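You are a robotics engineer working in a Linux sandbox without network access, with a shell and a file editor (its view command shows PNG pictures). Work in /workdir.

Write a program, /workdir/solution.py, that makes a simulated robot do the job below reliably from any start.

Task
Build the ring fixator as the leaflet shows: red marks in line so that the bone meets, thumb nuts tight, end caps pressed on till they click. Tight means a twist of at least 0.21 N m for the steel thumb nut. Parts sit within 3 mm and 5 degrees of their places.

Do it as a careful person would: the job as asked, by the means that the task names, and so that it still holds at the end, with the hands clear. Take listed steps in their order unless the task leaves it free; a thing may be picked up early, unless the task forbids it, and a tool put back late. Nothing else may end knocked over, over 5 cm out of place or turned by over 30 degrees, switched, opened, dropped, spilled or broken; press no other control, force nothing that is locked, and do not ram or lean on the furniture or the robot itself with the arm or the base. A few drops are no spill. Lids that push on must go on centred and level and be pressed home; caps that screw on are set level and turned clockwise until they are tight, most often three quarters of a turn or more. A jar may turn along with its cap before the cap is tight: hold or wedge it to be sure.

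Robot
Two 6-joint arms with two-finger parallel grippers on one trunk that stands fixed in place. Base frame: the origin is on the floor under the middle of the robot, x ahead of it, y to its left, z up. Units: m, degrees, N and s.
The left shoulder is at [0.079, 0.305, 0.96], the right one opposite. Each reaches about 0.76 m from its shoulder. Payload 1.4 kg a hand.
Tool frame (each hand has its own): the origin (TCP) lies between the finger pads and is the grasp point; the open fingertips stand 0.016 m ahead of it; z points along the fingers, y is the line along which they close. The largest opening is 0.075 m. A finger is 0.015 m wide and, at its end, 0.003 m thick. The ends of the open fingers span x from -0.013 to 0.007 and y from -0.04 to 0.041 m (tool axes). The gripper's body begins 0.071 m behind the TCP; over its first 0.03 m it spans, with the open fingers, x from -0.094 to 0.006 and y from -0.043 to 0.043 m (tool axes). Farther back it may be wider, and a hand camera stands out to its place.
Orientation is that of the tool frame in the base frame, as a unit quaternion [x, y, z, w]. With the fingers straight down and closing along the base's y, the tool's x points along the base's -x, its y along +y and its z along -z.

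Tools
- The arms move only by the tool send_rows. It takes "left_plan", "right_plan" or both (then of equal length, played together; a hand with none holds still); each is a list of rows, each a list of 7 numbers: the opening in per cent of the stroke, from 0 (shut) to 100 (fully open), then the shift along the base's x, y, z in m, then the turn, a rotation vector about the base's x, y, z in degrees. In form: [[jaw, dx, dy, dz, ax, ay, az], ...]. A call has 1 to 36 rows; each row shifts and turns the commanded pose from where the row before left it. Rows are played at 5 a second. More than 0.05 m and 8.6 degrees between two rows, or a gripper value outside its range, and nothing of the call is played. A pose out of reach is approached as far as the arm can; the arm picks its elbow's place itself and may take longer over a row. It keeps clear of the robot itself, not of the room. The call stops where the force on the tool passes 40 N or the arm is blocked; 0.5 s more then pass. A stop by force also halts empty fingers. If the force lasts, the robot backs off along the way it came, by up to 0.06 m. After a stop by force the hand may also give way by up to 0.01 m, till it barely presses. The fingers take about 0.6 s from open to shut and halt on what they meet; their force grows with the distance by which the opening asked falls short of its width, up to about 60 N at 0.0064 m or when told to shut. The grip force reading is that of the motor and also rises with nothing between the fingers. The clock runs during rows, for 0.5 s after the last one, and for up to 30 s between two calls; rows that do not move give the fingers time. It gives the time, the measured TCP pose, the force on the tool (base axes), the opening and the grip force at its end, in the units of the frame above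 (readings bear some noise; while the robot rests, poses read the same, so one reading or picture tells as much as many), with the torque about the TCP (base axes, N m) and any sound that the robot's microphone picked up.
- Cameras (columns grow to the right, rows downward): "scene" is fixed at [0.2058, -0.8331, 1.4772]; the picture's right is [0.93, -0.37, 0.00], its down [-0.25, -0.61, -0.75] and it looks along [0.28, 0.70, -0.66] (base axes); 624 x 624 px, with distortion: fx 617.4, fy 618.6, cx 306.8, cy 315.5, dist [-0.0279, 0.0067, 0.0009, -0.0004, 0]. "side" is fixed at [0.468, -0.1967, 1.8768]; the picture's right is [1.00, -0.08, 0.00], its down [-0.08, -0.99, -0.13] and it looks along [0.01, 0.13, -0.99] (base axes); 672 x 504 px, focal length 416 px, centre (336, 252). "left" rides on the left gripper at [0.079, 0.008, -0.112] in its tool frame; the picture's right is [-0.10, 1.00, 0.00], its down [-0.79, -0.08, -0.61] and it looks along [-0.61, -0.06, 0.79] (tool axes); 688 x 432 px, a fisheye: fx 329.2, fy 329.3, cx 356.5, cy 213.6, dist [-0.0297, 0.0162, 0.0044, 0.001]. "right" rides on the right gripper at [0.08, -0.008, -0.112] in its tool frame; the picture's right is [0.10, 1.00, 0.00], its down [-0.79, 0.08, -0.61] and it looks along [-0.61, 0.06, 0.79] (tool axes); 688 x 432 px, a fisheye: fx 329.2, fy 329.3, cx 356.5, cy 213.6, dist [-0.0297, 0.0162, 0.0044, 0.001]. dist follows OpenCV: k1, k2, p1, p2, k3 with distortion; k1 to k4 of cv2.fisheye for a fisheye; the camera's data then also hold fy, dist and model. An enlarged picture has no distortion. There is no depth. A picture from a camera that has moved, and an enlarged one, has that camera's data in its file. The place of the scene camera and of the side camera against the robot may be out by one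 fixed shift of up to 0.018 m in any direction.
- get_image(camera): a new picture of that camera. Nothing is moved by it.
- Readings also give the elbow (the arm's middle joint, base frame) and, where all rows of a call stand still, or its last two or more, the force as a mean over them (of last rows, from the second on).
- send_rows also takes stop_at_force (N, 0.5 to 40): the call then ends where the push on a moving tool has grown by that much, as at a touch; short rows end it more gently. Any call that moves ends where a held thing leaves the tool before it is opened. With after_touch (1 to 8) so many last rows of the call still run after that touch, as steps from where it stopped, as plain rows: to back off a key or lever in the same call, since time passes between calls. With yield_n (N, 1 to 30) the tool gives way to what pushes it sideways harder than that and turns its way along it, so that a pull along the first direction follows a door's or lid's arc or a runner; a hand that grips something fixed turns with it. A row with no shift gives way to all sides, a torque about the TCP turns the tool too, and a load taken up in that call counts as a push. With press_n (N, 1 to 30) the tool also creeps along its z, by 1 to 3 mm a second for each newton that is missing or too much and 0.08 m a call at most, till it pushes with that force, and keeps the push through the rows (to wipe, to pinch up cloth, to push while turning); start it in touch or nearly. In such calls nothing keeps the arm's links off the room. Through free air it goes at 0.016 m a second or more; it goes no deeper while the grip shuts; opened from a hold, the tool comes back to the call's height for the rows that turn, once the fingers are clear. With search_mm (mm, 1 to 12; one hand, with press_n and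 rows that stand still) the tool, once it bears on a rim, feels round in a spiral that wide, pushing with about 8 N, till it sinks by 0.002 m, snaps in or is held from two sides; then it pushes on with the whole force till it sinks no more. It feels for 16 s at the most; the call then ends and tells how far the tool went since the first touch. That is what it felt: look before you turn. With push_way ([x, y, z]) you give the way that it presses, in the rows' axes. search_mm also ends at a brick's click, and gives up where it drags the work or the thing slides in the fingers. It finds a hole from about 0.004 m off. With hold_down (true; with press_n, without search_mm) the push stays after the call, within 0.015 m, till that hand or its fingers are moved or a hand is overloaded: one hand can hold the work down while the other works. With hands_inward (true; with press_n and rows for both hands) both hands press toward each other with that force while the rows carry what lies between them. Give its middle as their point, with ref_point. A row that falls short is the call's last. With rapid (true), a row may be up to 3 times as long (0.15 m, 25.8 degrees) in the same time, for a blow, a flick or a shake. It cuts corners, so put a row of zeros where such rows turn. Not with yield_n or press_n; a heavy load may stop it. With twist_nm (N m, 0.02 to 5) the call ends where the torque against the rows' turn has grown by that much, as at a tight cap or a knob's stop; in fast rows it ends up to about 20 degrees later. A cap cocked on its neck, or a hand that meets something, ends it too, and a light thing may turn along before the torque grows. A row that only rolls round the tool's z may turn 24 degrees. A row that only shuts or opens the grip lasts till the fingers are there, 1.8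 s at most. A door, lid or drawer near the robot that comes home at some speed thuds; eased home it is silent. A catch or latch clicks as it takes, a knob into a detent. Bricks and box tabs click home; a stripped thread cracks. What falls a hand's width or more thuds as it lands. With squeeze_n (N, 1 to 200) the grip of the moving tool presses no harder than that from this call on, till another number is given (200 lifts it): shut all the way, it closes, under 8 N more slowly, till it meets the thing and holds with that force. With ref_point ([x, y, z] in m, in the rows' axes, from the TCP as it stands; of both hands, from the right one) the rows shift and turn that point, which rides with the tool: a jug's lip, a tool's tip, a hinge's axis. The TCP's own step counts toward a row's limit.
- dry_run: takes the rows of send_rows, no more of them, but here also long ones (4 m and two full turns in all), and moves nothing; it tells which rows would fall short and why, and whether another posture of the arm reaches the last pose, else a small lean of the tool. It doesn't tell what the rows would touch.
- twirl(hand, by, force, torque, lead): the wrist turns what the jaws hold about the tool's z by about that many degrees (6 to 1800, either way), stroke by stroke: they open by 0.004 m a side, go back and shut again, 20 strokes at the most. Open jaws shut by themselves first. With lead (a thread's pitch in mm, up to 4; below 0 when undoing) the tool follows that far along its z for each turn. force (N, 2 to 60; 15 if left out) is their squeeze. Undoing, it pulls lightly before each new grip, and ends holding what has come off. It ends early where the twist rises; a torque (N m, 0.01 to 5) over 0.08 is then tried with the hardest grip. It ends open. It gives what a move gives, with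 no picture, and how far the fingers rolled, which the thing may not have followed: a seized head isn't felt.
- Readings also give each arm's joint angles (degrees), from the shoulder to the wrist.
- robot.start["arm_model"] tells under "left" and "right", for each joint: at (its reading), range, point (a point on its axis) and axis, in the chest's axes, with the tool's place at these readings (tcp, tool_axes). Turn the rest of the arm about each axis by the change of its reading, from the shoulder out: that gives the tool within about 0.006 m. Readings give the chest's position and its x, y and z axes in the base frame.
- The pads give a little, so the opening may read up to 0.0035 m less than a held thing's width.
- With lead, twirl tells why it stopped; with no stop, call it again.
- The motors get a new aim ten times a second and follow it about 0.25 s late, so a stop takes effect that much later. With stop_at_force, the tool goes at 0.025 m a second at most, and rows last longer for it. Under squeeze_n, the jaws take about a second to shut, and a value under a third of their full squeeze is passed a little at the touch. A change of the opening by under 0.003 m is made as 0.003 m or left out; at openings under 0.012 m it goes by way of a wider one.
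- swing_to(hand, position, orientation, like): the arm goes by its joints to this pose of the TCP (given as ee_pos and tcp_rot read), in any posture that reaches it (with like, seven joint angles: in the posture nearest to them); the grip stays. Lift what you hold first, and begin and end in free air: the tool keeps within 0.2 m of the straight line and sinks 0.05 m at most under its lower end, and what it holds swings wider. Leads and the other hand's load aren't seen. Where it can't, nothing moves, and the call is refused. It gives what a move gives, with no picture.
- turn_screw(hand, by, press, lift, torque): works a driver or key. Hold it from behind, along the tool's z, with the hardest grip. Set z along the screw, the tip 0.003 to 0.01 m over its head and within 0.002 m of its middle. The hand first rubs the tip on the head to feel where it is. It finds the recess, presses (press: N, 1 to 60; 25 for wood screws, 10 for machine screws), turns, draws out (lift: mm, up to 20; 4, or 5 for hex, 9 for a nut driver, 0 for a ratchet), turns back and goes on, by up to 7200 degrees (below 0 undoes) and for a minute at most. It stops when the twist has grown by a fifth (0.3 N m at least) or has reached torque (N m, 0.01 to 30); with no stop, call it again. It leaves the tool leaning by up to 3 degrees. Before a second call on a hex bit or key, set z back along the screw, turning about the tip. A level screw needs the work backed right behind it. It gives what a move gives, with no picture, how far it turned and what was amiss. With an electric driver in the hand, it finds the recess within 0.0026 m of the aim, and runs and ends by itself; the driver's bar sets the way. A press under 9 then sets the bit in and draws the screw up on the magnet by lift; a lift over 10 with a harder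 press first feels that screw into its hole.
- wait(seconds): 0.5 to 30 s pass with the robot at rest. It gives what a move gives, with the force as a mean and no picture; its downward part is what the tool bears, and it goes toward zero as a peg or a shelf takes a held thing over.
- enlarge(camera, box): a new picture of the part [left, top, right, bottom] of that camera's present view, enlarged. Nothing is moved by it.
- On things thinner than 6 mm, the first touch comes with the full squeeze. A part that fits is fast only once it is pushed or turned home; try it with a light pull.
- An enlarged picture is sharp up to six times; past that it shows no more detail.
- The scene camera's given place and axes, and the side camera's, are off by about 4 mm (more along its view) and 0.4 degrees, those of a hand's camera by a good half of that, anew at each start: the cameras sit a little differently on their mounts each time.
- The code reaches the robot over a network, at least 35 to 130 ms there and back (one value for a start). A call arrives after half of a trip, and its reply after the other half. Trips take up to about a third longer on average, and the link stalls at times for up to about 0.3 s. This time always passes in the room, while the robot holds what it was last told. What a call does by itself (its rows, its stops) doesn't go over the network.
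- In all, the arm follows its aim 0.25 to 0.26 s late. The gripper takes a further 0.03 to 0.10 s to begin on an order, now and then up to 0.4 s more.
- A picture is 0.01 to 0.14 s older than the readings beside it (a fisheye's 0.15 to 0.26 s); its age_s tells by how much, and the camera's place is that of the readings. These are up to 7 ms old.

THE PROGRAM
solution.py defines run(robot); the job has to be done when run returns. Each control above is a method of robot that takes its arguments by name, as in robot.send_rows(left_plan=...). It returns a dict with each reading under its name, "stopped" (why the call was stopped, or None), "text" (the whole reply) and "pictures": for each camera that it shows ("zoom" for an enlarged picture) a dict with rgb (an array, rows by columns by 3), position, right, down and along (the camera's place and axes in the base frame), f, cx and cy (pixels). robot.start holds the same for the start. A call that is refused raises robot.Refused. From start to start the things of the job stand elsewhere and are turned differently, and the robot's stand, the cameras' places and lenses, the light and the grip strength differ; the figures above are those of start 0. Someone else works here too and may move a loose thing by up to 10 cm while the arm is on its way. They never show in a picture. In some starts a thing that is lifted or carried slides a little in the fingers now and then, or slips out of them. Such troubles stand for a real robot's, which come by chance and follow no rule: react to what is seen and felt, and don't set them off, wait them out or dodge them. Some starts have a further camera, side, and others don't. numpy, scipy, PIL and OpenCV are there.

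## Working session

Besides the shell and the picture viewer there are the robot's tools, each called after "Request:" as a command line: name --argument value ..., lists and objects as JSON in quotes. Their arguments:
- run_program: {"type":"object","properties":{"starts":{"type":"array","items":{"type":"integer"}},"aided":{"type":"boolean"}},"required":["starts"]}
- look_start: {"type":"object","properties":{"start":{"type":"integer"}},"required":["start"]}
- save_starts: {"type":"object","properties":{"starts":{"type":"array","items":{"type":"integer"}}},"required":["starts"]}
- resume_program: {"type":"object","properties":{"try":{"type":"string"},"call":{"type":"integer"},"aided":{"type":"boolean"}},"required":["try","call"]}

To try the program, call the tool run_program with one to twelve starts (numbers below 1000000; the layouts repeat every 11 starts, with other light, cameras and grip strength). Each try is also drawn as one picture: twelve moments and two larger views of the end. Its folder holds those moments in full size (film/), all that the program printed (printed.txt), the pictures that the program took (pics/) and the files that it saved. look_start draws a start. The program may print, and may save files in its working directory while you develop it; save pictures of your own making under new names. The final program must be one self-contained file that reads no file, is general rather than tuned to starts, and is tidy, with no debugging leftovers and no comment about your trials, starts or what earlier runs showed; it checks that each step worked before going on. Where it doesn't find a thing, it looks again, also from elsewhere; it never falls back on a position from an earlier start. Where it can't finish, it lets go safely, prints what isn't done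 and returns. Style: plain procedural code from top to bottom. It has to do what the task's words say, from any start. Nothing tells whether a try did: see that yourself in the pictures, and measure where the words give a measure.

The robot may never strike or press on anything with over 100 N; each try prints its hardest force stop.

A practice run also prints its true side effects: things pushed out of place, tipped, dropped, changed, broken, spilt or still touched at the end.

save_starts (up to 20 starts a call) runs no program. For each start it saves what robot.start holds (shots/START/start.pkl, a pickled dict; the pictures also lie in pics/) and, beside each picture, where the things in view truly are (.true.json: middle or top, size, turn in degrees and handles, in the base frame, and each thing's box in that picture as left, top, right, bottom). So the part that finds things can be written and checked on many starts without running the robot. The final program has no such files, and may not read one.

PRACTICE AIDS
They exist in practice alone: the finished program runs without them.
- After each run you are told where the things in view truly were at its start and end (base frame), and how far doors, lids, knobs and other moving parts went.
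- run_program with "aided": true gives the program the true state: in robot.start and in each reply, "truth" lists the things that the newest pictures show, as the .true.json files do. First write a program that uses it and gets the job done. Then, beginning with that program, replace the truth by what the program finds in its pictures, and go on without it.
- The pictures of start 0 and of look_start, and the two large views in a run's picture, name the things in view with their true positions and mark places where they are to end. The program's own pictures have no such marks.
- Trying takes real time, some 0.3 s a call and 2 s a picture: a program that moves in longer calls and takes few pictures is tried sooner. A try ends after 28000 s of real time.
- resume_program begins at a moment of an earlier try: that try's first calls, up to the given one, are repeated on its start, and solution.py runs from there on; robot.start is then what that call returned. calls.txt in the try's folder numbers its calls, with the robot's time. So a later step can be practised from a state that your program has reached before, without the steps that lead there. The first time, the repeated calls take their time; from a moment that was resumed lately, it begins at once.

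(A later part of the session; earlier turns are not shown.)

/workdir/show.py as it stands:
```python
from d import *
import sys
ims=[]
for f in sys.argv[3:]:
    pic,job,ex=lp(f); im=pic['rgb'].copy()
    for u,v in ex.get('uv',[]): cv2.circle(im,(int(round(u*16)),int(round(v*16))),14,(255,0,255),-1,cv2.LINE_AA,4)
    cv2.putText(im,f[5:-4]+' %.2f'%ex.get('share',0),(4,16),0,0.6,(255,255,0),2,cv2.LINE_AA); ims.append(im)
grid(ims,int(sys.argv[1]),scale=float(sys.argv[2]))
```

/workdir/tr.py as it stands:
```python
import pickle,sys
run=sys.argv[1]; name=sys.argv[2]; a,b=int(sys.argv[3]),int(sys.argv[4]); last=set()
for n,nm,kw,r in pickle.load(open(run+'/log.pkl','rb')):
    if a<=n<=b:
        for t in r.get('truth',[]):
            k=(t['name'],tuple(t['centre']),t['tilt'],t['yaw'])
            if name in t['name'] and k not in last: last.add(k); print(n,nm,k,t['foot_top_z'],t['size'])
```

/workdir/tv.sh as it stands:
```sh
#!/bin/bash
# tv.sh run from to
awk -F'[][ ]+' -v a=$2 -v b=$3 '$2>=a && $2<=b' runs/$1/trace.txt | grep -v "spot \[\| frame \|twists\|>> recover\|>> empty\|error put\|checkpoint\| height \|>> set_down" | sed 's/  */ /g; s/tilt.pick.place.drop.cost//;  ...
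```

View /workdir/tmp/m.png

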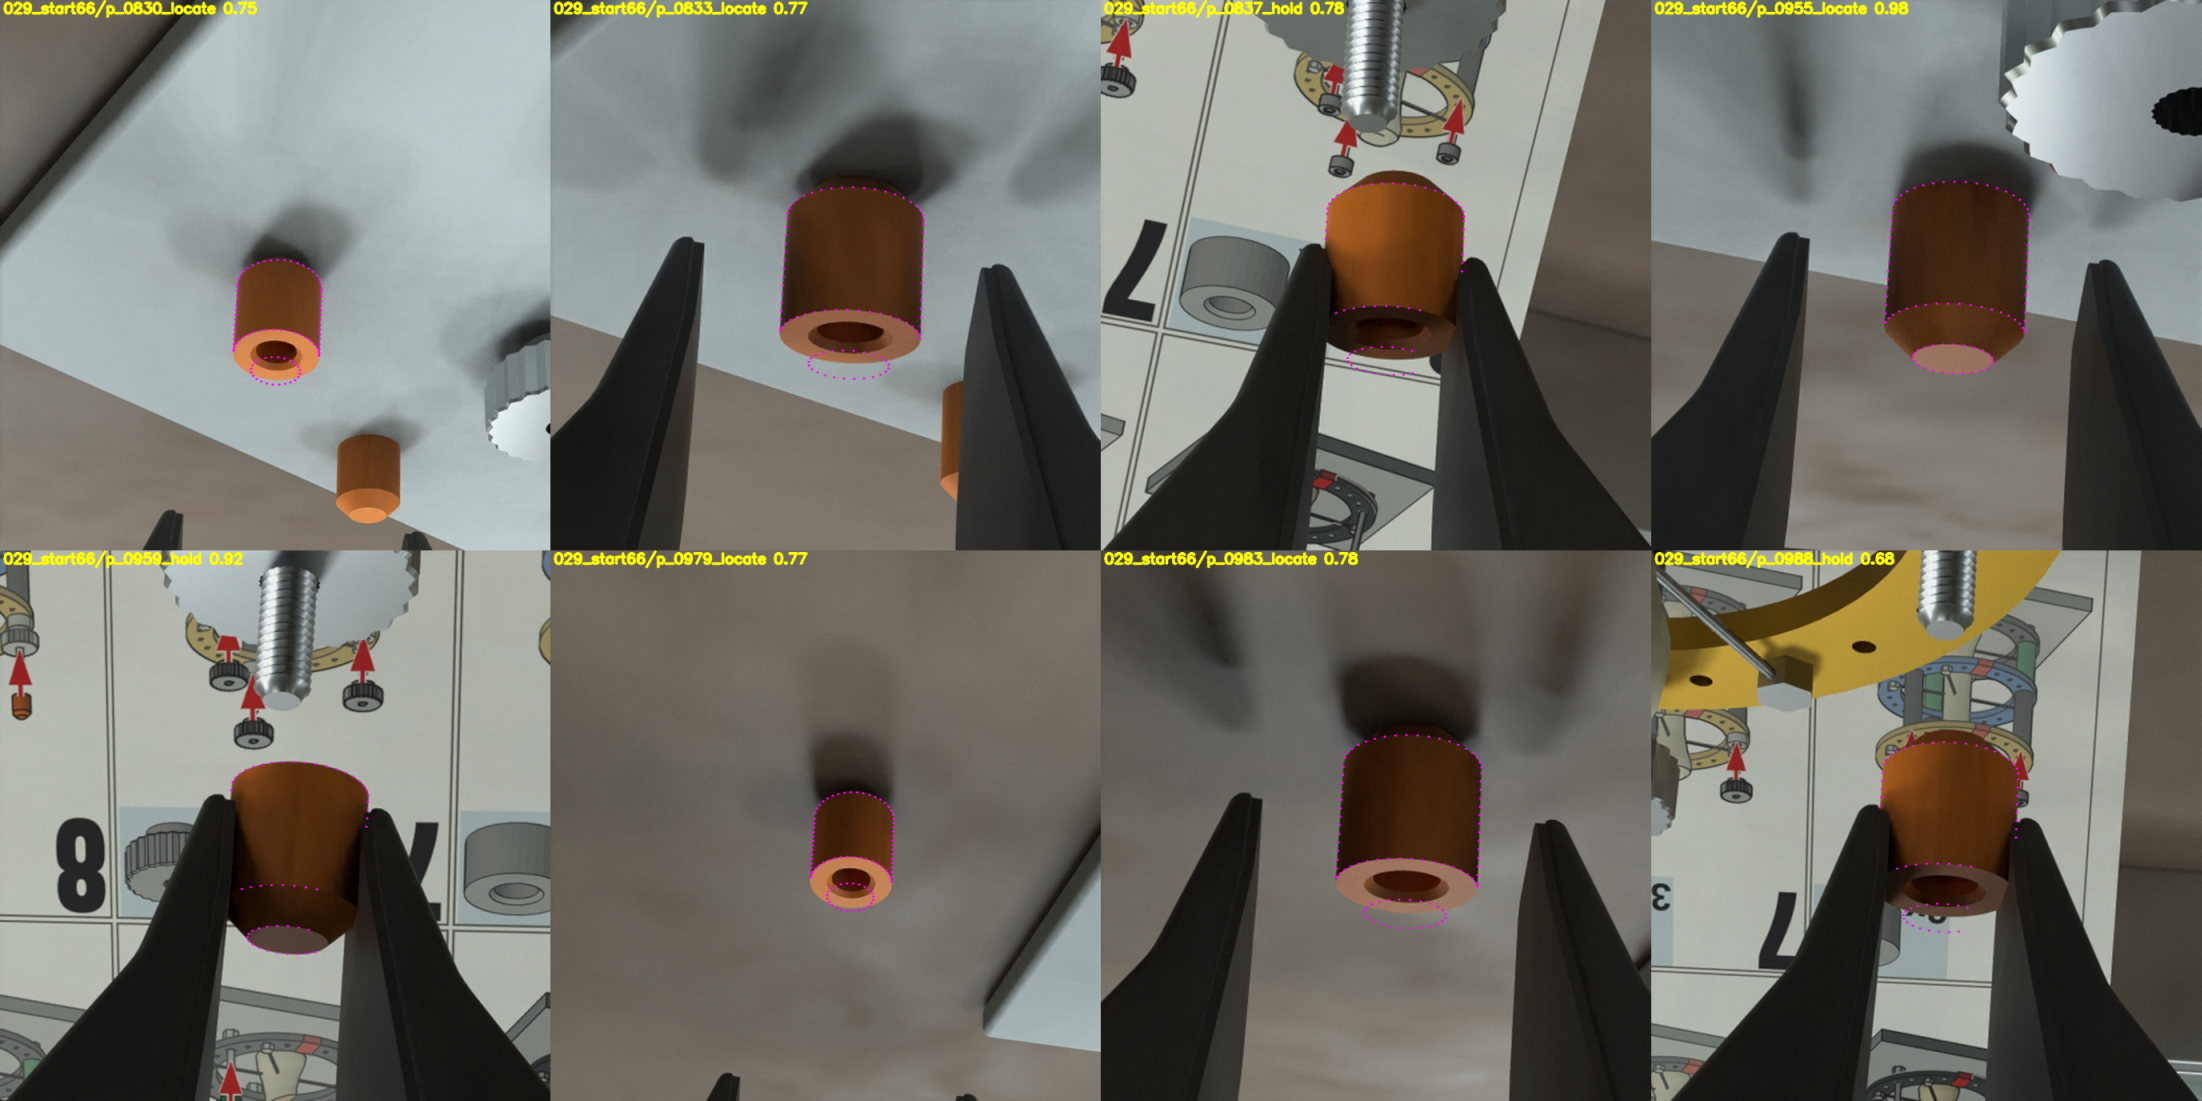

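```bash
cd /workdir && ./tv.sh 029_start56 340 660 150 | grep -v "look_again\|surveyed True"
```

```text
[340 621s] pick long spacer left [0.4387 0.0396 0.7357]  [35. -60. -36. 0. -2.]
[342 628s] locate 1.0 [0.1 -0.8 1. ] colour 1.00
[348 638s] locate 0.99 [-1. 0.2 0.7] colour 1.00
[350 641s] picked op 14.1
[350 641s] SLIP at row 7
[351 646s] HEARD: thud
[351 646s] !! Mishap in play: the part has slipped out of the fingers
[369 683s] pick long spacer left [0.5851 0.5829 0.7442]  [35. 27. -36. 0. -2.]
[372 695s] locate 0.94 [0.6 -2.5 -0.2] colour 1.00
[376 701s] locate 0.97 [-1.4 0.9 0.7] colour 1.00
[380 708s] picked op 14.1
[380 708s] SLIP at row 3
[381 712s] !! Mishap in play: the part has slipped out of the fingers
[388 721s] >> way_to_stand long spacer right lean 86 tilt -40 pick 90 place -63 drop 0 cost -2.8 goal [0.36 -0.04 0.736] lean 0
[388 721s] pick long spacer right [0.4446 -0.0352 0.7517]  [-40. 90. -63. 0. -3.]
[391 736s] locate 0.93 [7.6 -1.4 -6.6] colour 1.00
[391 736s] !! Mishap in grasp: the long spacer has been shifted
[395 745s] >> way_to_stand long spacer left lean 91 tilt -40 pick 39 place 57 drop 0 cost -1.6 goal [0.36 -0.04 0.736] lean 0
[395 745s] pick long spacer left [0.4314 0.5469 0.7493]  [-40. 39. 57. 0. -2.]
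[398 759s] locate 0.92 [-2.5 -1.1 3.8] colour 1.00
[404 770s] locate 0.98 [-0.3 0.1 0.8] colour 1.00
[406 772s] picked op 13.7
[408 779s] hold 1.0 [-0. -0.4 1.6] mm [0.2 -0.2 0. ] deg op 13.7
[413 788s] slid [0.9 -2.1 1.6] of 4.0 F [-0.4 0.2 4.8] Tq [0.07 0.04 -0.01] op 13.7
[416 791s] pick long spacer left [0.3609 -0.0421 0.7378]  [35. -78. -36. 0. -2.]
[418 798s] locate 0.99 [-0.2 -1.6 -0.3] colour 0.50
[423 809s] unsettled [-0.4 -1.4 0.6]
[424 809s] locate 0.96 [-0.2 0.8 -0.1] colour 0.50
[426 811s] picked op 14.1
[428 815s] hold 0.85 [-1. 0.8 0.4] mm [0.5 -0.2 -0. ] deg op 14.1
[430 818s] lined up [-0.4 0.8 3. ] mm [-0.1 0.6 -0.1] deg
[431 820s] hole True rubs 0 [-2.1 0.2 -8. ]
[437 828s] slid [-2.6 -0.5 -99.6] of 99.0 F [0.7 -0.1 1.8] Tq [0. 0.04 -0.01] op 14.1
[442 834s] >> way_to_stand long spacer right lean 87 tilt -40 pick 90 place -54 drop 0 cost 1.7 goal [0.36 0.04 0.736] lean 0
[442 834s] pick long spacer right [0.445 -0.0355 0.7511]  [-40. 90. -54. 0. 2.]
[445 848s] locate 0.95 [6.8 -0.3 -7. ] colour 1.00
[445 848s] !! Mishap in grasp: the long spacer has been shifted
[449 856s] >> way_to_stand long spacer right lean 88 tilt -40 pick 90 place -54 drop 0 cost 5.8 goal [0.36 0.04 0.736] lean 0
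[449 856s] pick long spacer right [0.4455 -0.0355 0.7508]  [-40. 90. -54. 0. 6.]
[451 866s] locate 0.93 [7.4 -0.7 -7.6] colour 1.00
[451 866s] !! Mishap in grasp: the long spacer has been shifted
[457 880s] >> way_to_stand long spacer left lean 89 tilt 60 pick 87 place -21 drop 0 cost 19.5 goal [0.56 0.48 0.736] lean 0
[457 880s] pick long spacer left [0.4494 -0.0405 0.7493]  [60. 87. -21. 0. 20.]
[460 896s] locate 0.96 [-1.6 2.9 -4.8] colour 1.00
[465 907s] unsettled [-5.1 6.5 -8.9]
[465 907s] !! Mishap in grasp: the fingers do not get round the part
[472 928s] >> way_to_stand long spacer right lean 91 tilt 60 pick -93 place -30 drop 0 cost 23.8 goal [0.48 -0.12 0.736] lean 0
[472 928s] pick long spacer right [0.4485 -0.0428 0.7494]  [60. -93. -30. 0. 24.]
[474 940s] locate 0.89 [2.4 4.3 -9.5] colour 0.79
[474 940s] !! Mishap in grasp: the long spacer has been shifted
[581 1190s] >> way_to_stand None
[581 1190s] >> way_to_clear long spacer left lean 88 tilt 125 pick 42 place -60 drop 0 cost -2.5 goal [0.346 0.064 0.744] lean 90
[581 1190s] pick long spacer left [0.5211 0.5609 0.749 ]  [125. 42. -60. 0. -3.]
[583 1200s] locate 0.89 [-3.4 -0.3 3.5] colour 1.00
[589 1211s] locate 0.94 [2.1 -3.4 -0.4] colour 1.00
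[593 1219s] unsettled [0.2 -0.4 -1.8]
[595 1222s] picked op 13.7
[597 1229s] hold 0.96 [-0.8 0. -1.3] mm [-0.1 0.2 0. ] deg op 13.7
[602 1237s] slid [2.2 -1.3 -0.2] of 4.0 F [-0.7 1.3 5.7] Tq [-0.01 0.03 -0.01] op 13.7
[605 1241s] pick long spacer right [0.3485 0.0625 0.744 ]  [55. -60. 57. 0. -2.]
[608 1253s] locate 0.87 [2.8 -2.3 -5.9] colour 1.00
[608 1253s] !! Mishap in grasp: the long spacer has been shifted
[612 1263s] pick long spacer right [0.3758 0.0129 0.7494]  [55. -60. 57. 0. 3.]
[614 1269s] locate 0.88 [2.8 -0.5 -12.3] colour 1.00
[614 1269s] !! Mishap in grasp: the long spacer has been shifted
[618 1279s] pick long spacer right [0.3758 0.013 0.7494]  [55. -60. 57. 0. 7.]
[620 1285s] locate 0.87 [1.9 0.6 -12. ] colour 1.00
[620 1285s] !! Mishap in grasp: the long spacer has been shifted
```

```bash
cd /workdir && ./tv.sh 029_start57 378 420 150; ./tv.sh 029_start60 455 480 150; python3 tr.py runs/029_start60 collar 458 470 | head -8; ./tv.sh 029_start63 436 470 150;  python3 tr.py runs/029_start63 "gold" 438 450 | head -5; ls runs/029_start63/p_04[4-6]* runs/029_start60/p_04[6-7]* runs/029_start57/p_03[89]*; cat runs/029_start{57,60,63}/printed.txt
```

```text
[380 632s] locate 0.91 [0.1 -0.6 -0.1] colour 1.00
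[382 635s] picked op 13.9
[382 635s] SLIP at row 7
[383 640s] HEARD: thud
[383 640s] !! Mishap in play: the part has slipped out of the fingers
[386 643s] >> look_again
[390 650s] surveyed True
[390 650s] >> way_to_stand None
[390 650s] >> way_to_clear None
[401 678s] >> way_to_stand None
[401 678s] >> way_to_clear None
[401 678s] !! Unfinished in find_way: no long spacer is to be found that can be brought to its place
[459 788s] locate 0.97 [0.1 0.1 -0. ] colour 1.00
[461 791s] picked op 14.7
[461 791s] SLIP at row 8
[462 796s] HEARD: thud
[462 796s] !! Mishap in play: the part has slipped out of the fingers
[465 800s] >> look_again
458 send_rows ('steel collar', (0.451, -0.356, 0.752), 0, -93.0) [0.748, 0.757] [0.017, 0.017, 0.009]
458 send_rows ('steel collar', (0.506, -0.359, 0.752), 0, -93.0) [0.748, 0.757] [0.017, 0.017, 0.009]
458 send_rows ('steel collar', (0.561, -0.361, 0.752), 0, -93.0) [0.748, 0.757] [0.017, 0.017, 0.009]
460 send_rows ('steel collar', (0.561, -0.362, 0.753), 0, -92.0) [0.748, 0.757] [0.017, 0.017, 0.009]
461 send_rows ('steel collar', (0.559, -0.362, 0.77), 1, -92.0) [0.766, 0.775] [0.017, 0.017, 0.009]
462 send_rows ('steel collar', (0.713, -0.226, 0.748), 90, 20.0) [0.737, 0.759] [0.017, 0.017, 0.009]
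[439 772s] locate 0.88 [0.2 1.5 0.7] colour 0.79
[441 776s] picked op 33.4
[441 776s] SLIP at row 6
[442 780s] HEARD: thud
[442 780s] !! Mishap in play: the part has slipped out of the fingers
[445 784s] >> look_again
438 send_rows ('gold fixator ring', (0.593, -0.094, 0.786), 0, -165.0) [0.749, 0.823] [0.14, 0.139, 0.074]
440 send_rows ('gold fixator ring', (0.593, -0.095, 0.786), 0, -165.0) [0.749, 0.823] [0.14, 0.139, 0.074]
441 send_rows ('gold fixator ring', (0.588, -0.096, 0.831), 1, -165.0) [0.792, 0.869] [0.14, 0.139, 0.074]
442 send_rows ('gold fixator ring', (0.408, -0.1, 0.777), 148, -23.0) [0.705, 0.849] [0.14, 0.139, 0.074]
443 send_rows ('gold fixator ring', (0.411, -0.101, 0.777), 147, -23.0) [0.698, 0.855] [0.14, 0.139, 0.074]
runs/029_start57/p_0380_locate.pkl
runs/029_start57/p_0388_spot.pkl
runs/029_start57/p_0390_spot.pkl
runs/029_start57/p_0392_spot.pkl
runs/029_start57/p_0394_spot.pkl
runs/029_start57/p_0396_spot.pkl
runs/029_start57/p_0399_spot.pkl
runs/029_start60/p_0467_spot.pkl
runs/029_start60/p_0469_spot.pkl
runs/029_start60/p_0471_spot.pkl
runs/029_start60/p_0473_spot.pkl
runs/029_start60/p_0475_spot.pkl
runs/029_start60/p_0477_spot.pkl
runs/029_start60/p_0479_spot.pkl
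runs/029_start63/p_0447_spot.pkl
runs/029_start63/p_0449_spot.pkl
runs/029_start63/p_0451_spot.pkl
runs/029_start63/p_0453_spot.pkl
runs/029_start63/p_0455_spot.pkl
runs/029_start63/p_0457_spot.pkl
runs/029_start63/p_0459_spot.pkl
runs/029_start63/p_0461_spot.pkl
runs/029_start63/p_0464_spot.pkl
runs/029_start63/p_0466_spot.pkl
runs/029_start63/p_0468_spot.pkl
Stopped no long spacer is to be found that can be brought to its place ('long spacer', 2)
calls 402 clock 686.8
Stopped no collar is to be found that can be brought to its place ('collar', 2)
calls 690 clock 1316.8
Stopped no gold ring is to be found that can be brought to its place ('gold ring', None)
calls 664 clock 1337.6
```

```bash
cd /workdir && R=runs/029_start57; python3 show.py 3 0.7 $R/p_0388_spot.pkl $R/p_0390_spot.pkl runs/029_start59/p_0258_locate.pkl runs/029_start59/p_0264_locate.pkl runs/029_start63/p_0447_spot.pkl runs/029_start60/p_0467_spot.pkl; grep "^\[390" $R/trace.txt | cut -c1-700; python3 tr.py runs/029_start59 "long" 250 266
```

```text
[390 650s] spot [0.5346 0.3302 0.7603] []
[390 650s] surveyed True [('gold ring', [0.48, -0.28, 0.78]), ('end cap', [0.493, -0.506, 0.748]), ('collar', [0.612, -0.415, 0.748]), ('collar', [0.502, -0.406, 0.748]), ('end cap', [0.604, -0.515, 0.748]), ('thumb nut', [0.497, -0.456, 0.748]), ('collar', [0.557, -0.41, 0.748]), ('thumb nut', [0.608, -0.465, 0.748]), ('end cap', [0.549, -0.511, 0.748]), ('thumb nut', [0.553, -0.461, 0.748]), ('long spacer', [0.459, 0.366, 0.754])]
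[390 650s] >> way_to_stand None
[390 650s] >> way_to_clear None
250 enlarge ('long spacer', (0.347, 0.257, 0.752), 100, -148.0) [0.738, 0.766] [0.016, 0.016, 0.055]
250 enlarge ('long spacer', (0.383, 0.156, 0.767), 0, -156.0) [0.74, 0.795] [0.016, 0.016, 0.055]
250 enlarge ('long spacer', (0.461, 0.157, 0.767), 0, -155.0) [0.74, 0.795] [0.016, 0.016, 0.055]
```

View /workdir/tmp/m.png

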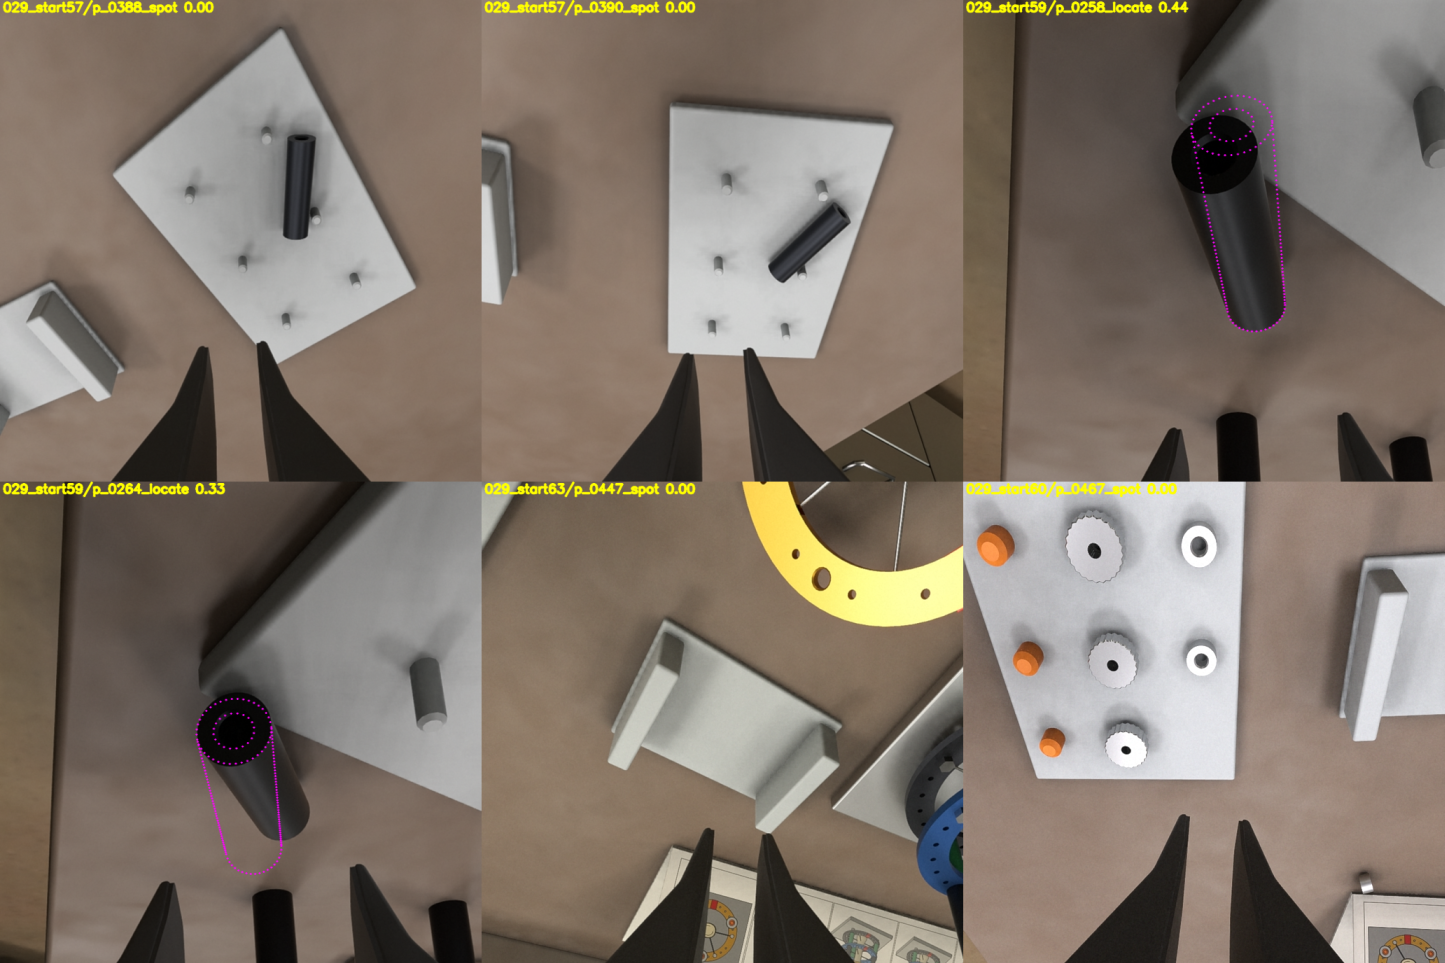

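```bash
cd /workdir && cp -r src old/src_v3 && cat ed.py && cat t47.py
```

```text
import re
def sub(f, a, b, n=1):
    s = open('src/' + f).read()
    assert s.count(a) >= 1, (f, a)
    assert n != 1 or s.count(a) == 1, (f, a, s.count(a))
    open('src/' + f, 'w').write(s.replace(a, b))
def func(f, name, new):
    s = open('src/' + f).read()
    m = re.search(r'^def %s\(.*?(?=\n\n\n|\Z)' % name, s, re.S | re.M)
    assert m, (f, name)
    if new: s = s[:m.start()] + new.strip('\n') + ('\n' if m.end() == len(s) else '') + s[m.end():]
    else: s = s[:m.start()] + s[m.end() + 3:] if m.end() < len(s) else s[:m.start() - 2]
    open('src/' + f, 'w').write(s)
from d import *
import sys
def scenario(s,calls,kind,rod):
    run='runs/027_start%d'%s; n,job=load(run+'/ck_begin.pkl'); job.update(bare=set(),pegs=[],failed=[],used=[])
    for t in job['things']: note_place(job,t)
    for f in sorted(glob.glob(run+'/p_*_spot.pkl')):
        pic,_,ex=lp(f); job['bare']|=bare_spots(job,pic,ex['centre'])
    for t in job['things']:
        if list(PARTS).index(t['kind'])<list(PARTS).index(kind):
            t['rod']=None if 'ring' in t['kind'] else sum(o['kind']==t['kind'] and o['placed'] for o in job['things']); t['placed']=True; t['pose']=seat_of(job,t['kind'],t['rod'])
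    job['failed']=[np.eye(4)]; first=True
    for c in calls:
        pic,_,ex=lp(run+'/p_%04d_drop.pkl'%c)
        if first: forget(job,[t for t in job['things'] if not t['placed'] and apart(t['pose'],upright(ex['centre']))<0.1]); first=False
        for t in spot(job,pic,ex['centre'],0.16):
            if list(PARTS).index(t['kind'])>=list(PARTS).index(kind): remember(job,t)
    return job
def show(w): return 'None' if not w else '%s %s lean %.0f tilt %.0f pick %.0f place %.0f drop %.0f cost %.1f goal %s lean %.0f'%(w['thing']['kind'],w['arm']['hand'],lean_of(w['start'])[0]/DEG,w['tilt']/DEG,w['pick']/DEG,w['place']/DEG,w['drop']*1000,w['cost'],w['goal'][:3,3].round(2),lean_of(w['goal'])[0]/DEG)
CASES=[(44,(152,154),'short spacer'),(44,(198,200),'end cap'),(46,(75,77),'short spacer'),(47,(78,80),'short spacer'),(47,(224,226),'blue ring'),(48,(92,94),'long spacer'),(48,(138,140),'short spacer'),(48,(153,155),'long spacer'),(48,(217,219),'gold ring'),(52,(74,76),'short spacer'),(52,(173,175),'long spacer'),(54,(93,95),'long spacer'),(54,(164,166),'long spacer')]
for s,calls,kind in CASES:
    job=scenario(s,calls,kind,0)
    for rod in ([None] if 'ring' in kind else [2]):
      for keep_others in (False,):
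        down=[t for t in loose(job,kind) if not is_upright(t['pose'])][:1]
        forget(job,[t for t in loose(job,kind) if is_upright(t['pose'])])
        print(s,calls,kind,'known',len(down), [ (middle_of(kind,t['pose']).round(3),np.round(np.array(lean_of(t['pose']))/DEG)) for t in down])
        for it in range(5 if down else 0):
            t0=time.time(); way=way_to_rod(job,down,rod)
            if way is not None and (way['cost']<=EASY or rod is None): print('   rod:',show(way),'%.1fs'%(time.time()-t0)); break
            move=way_to_stand(job,down,rod)
            if way is not None and (move is None or move['cost']>min(way['cost'],1.5*EASY)): print('   rod(hard):',show(way)); break
            move=move or way_to_clear(job,down); print('   move:',show(move),'%.1fs'%(time.time()-t0))
            if not move: break
            move['thing']['pose']=move['goal']; job['used'].append(move['goal'])
```

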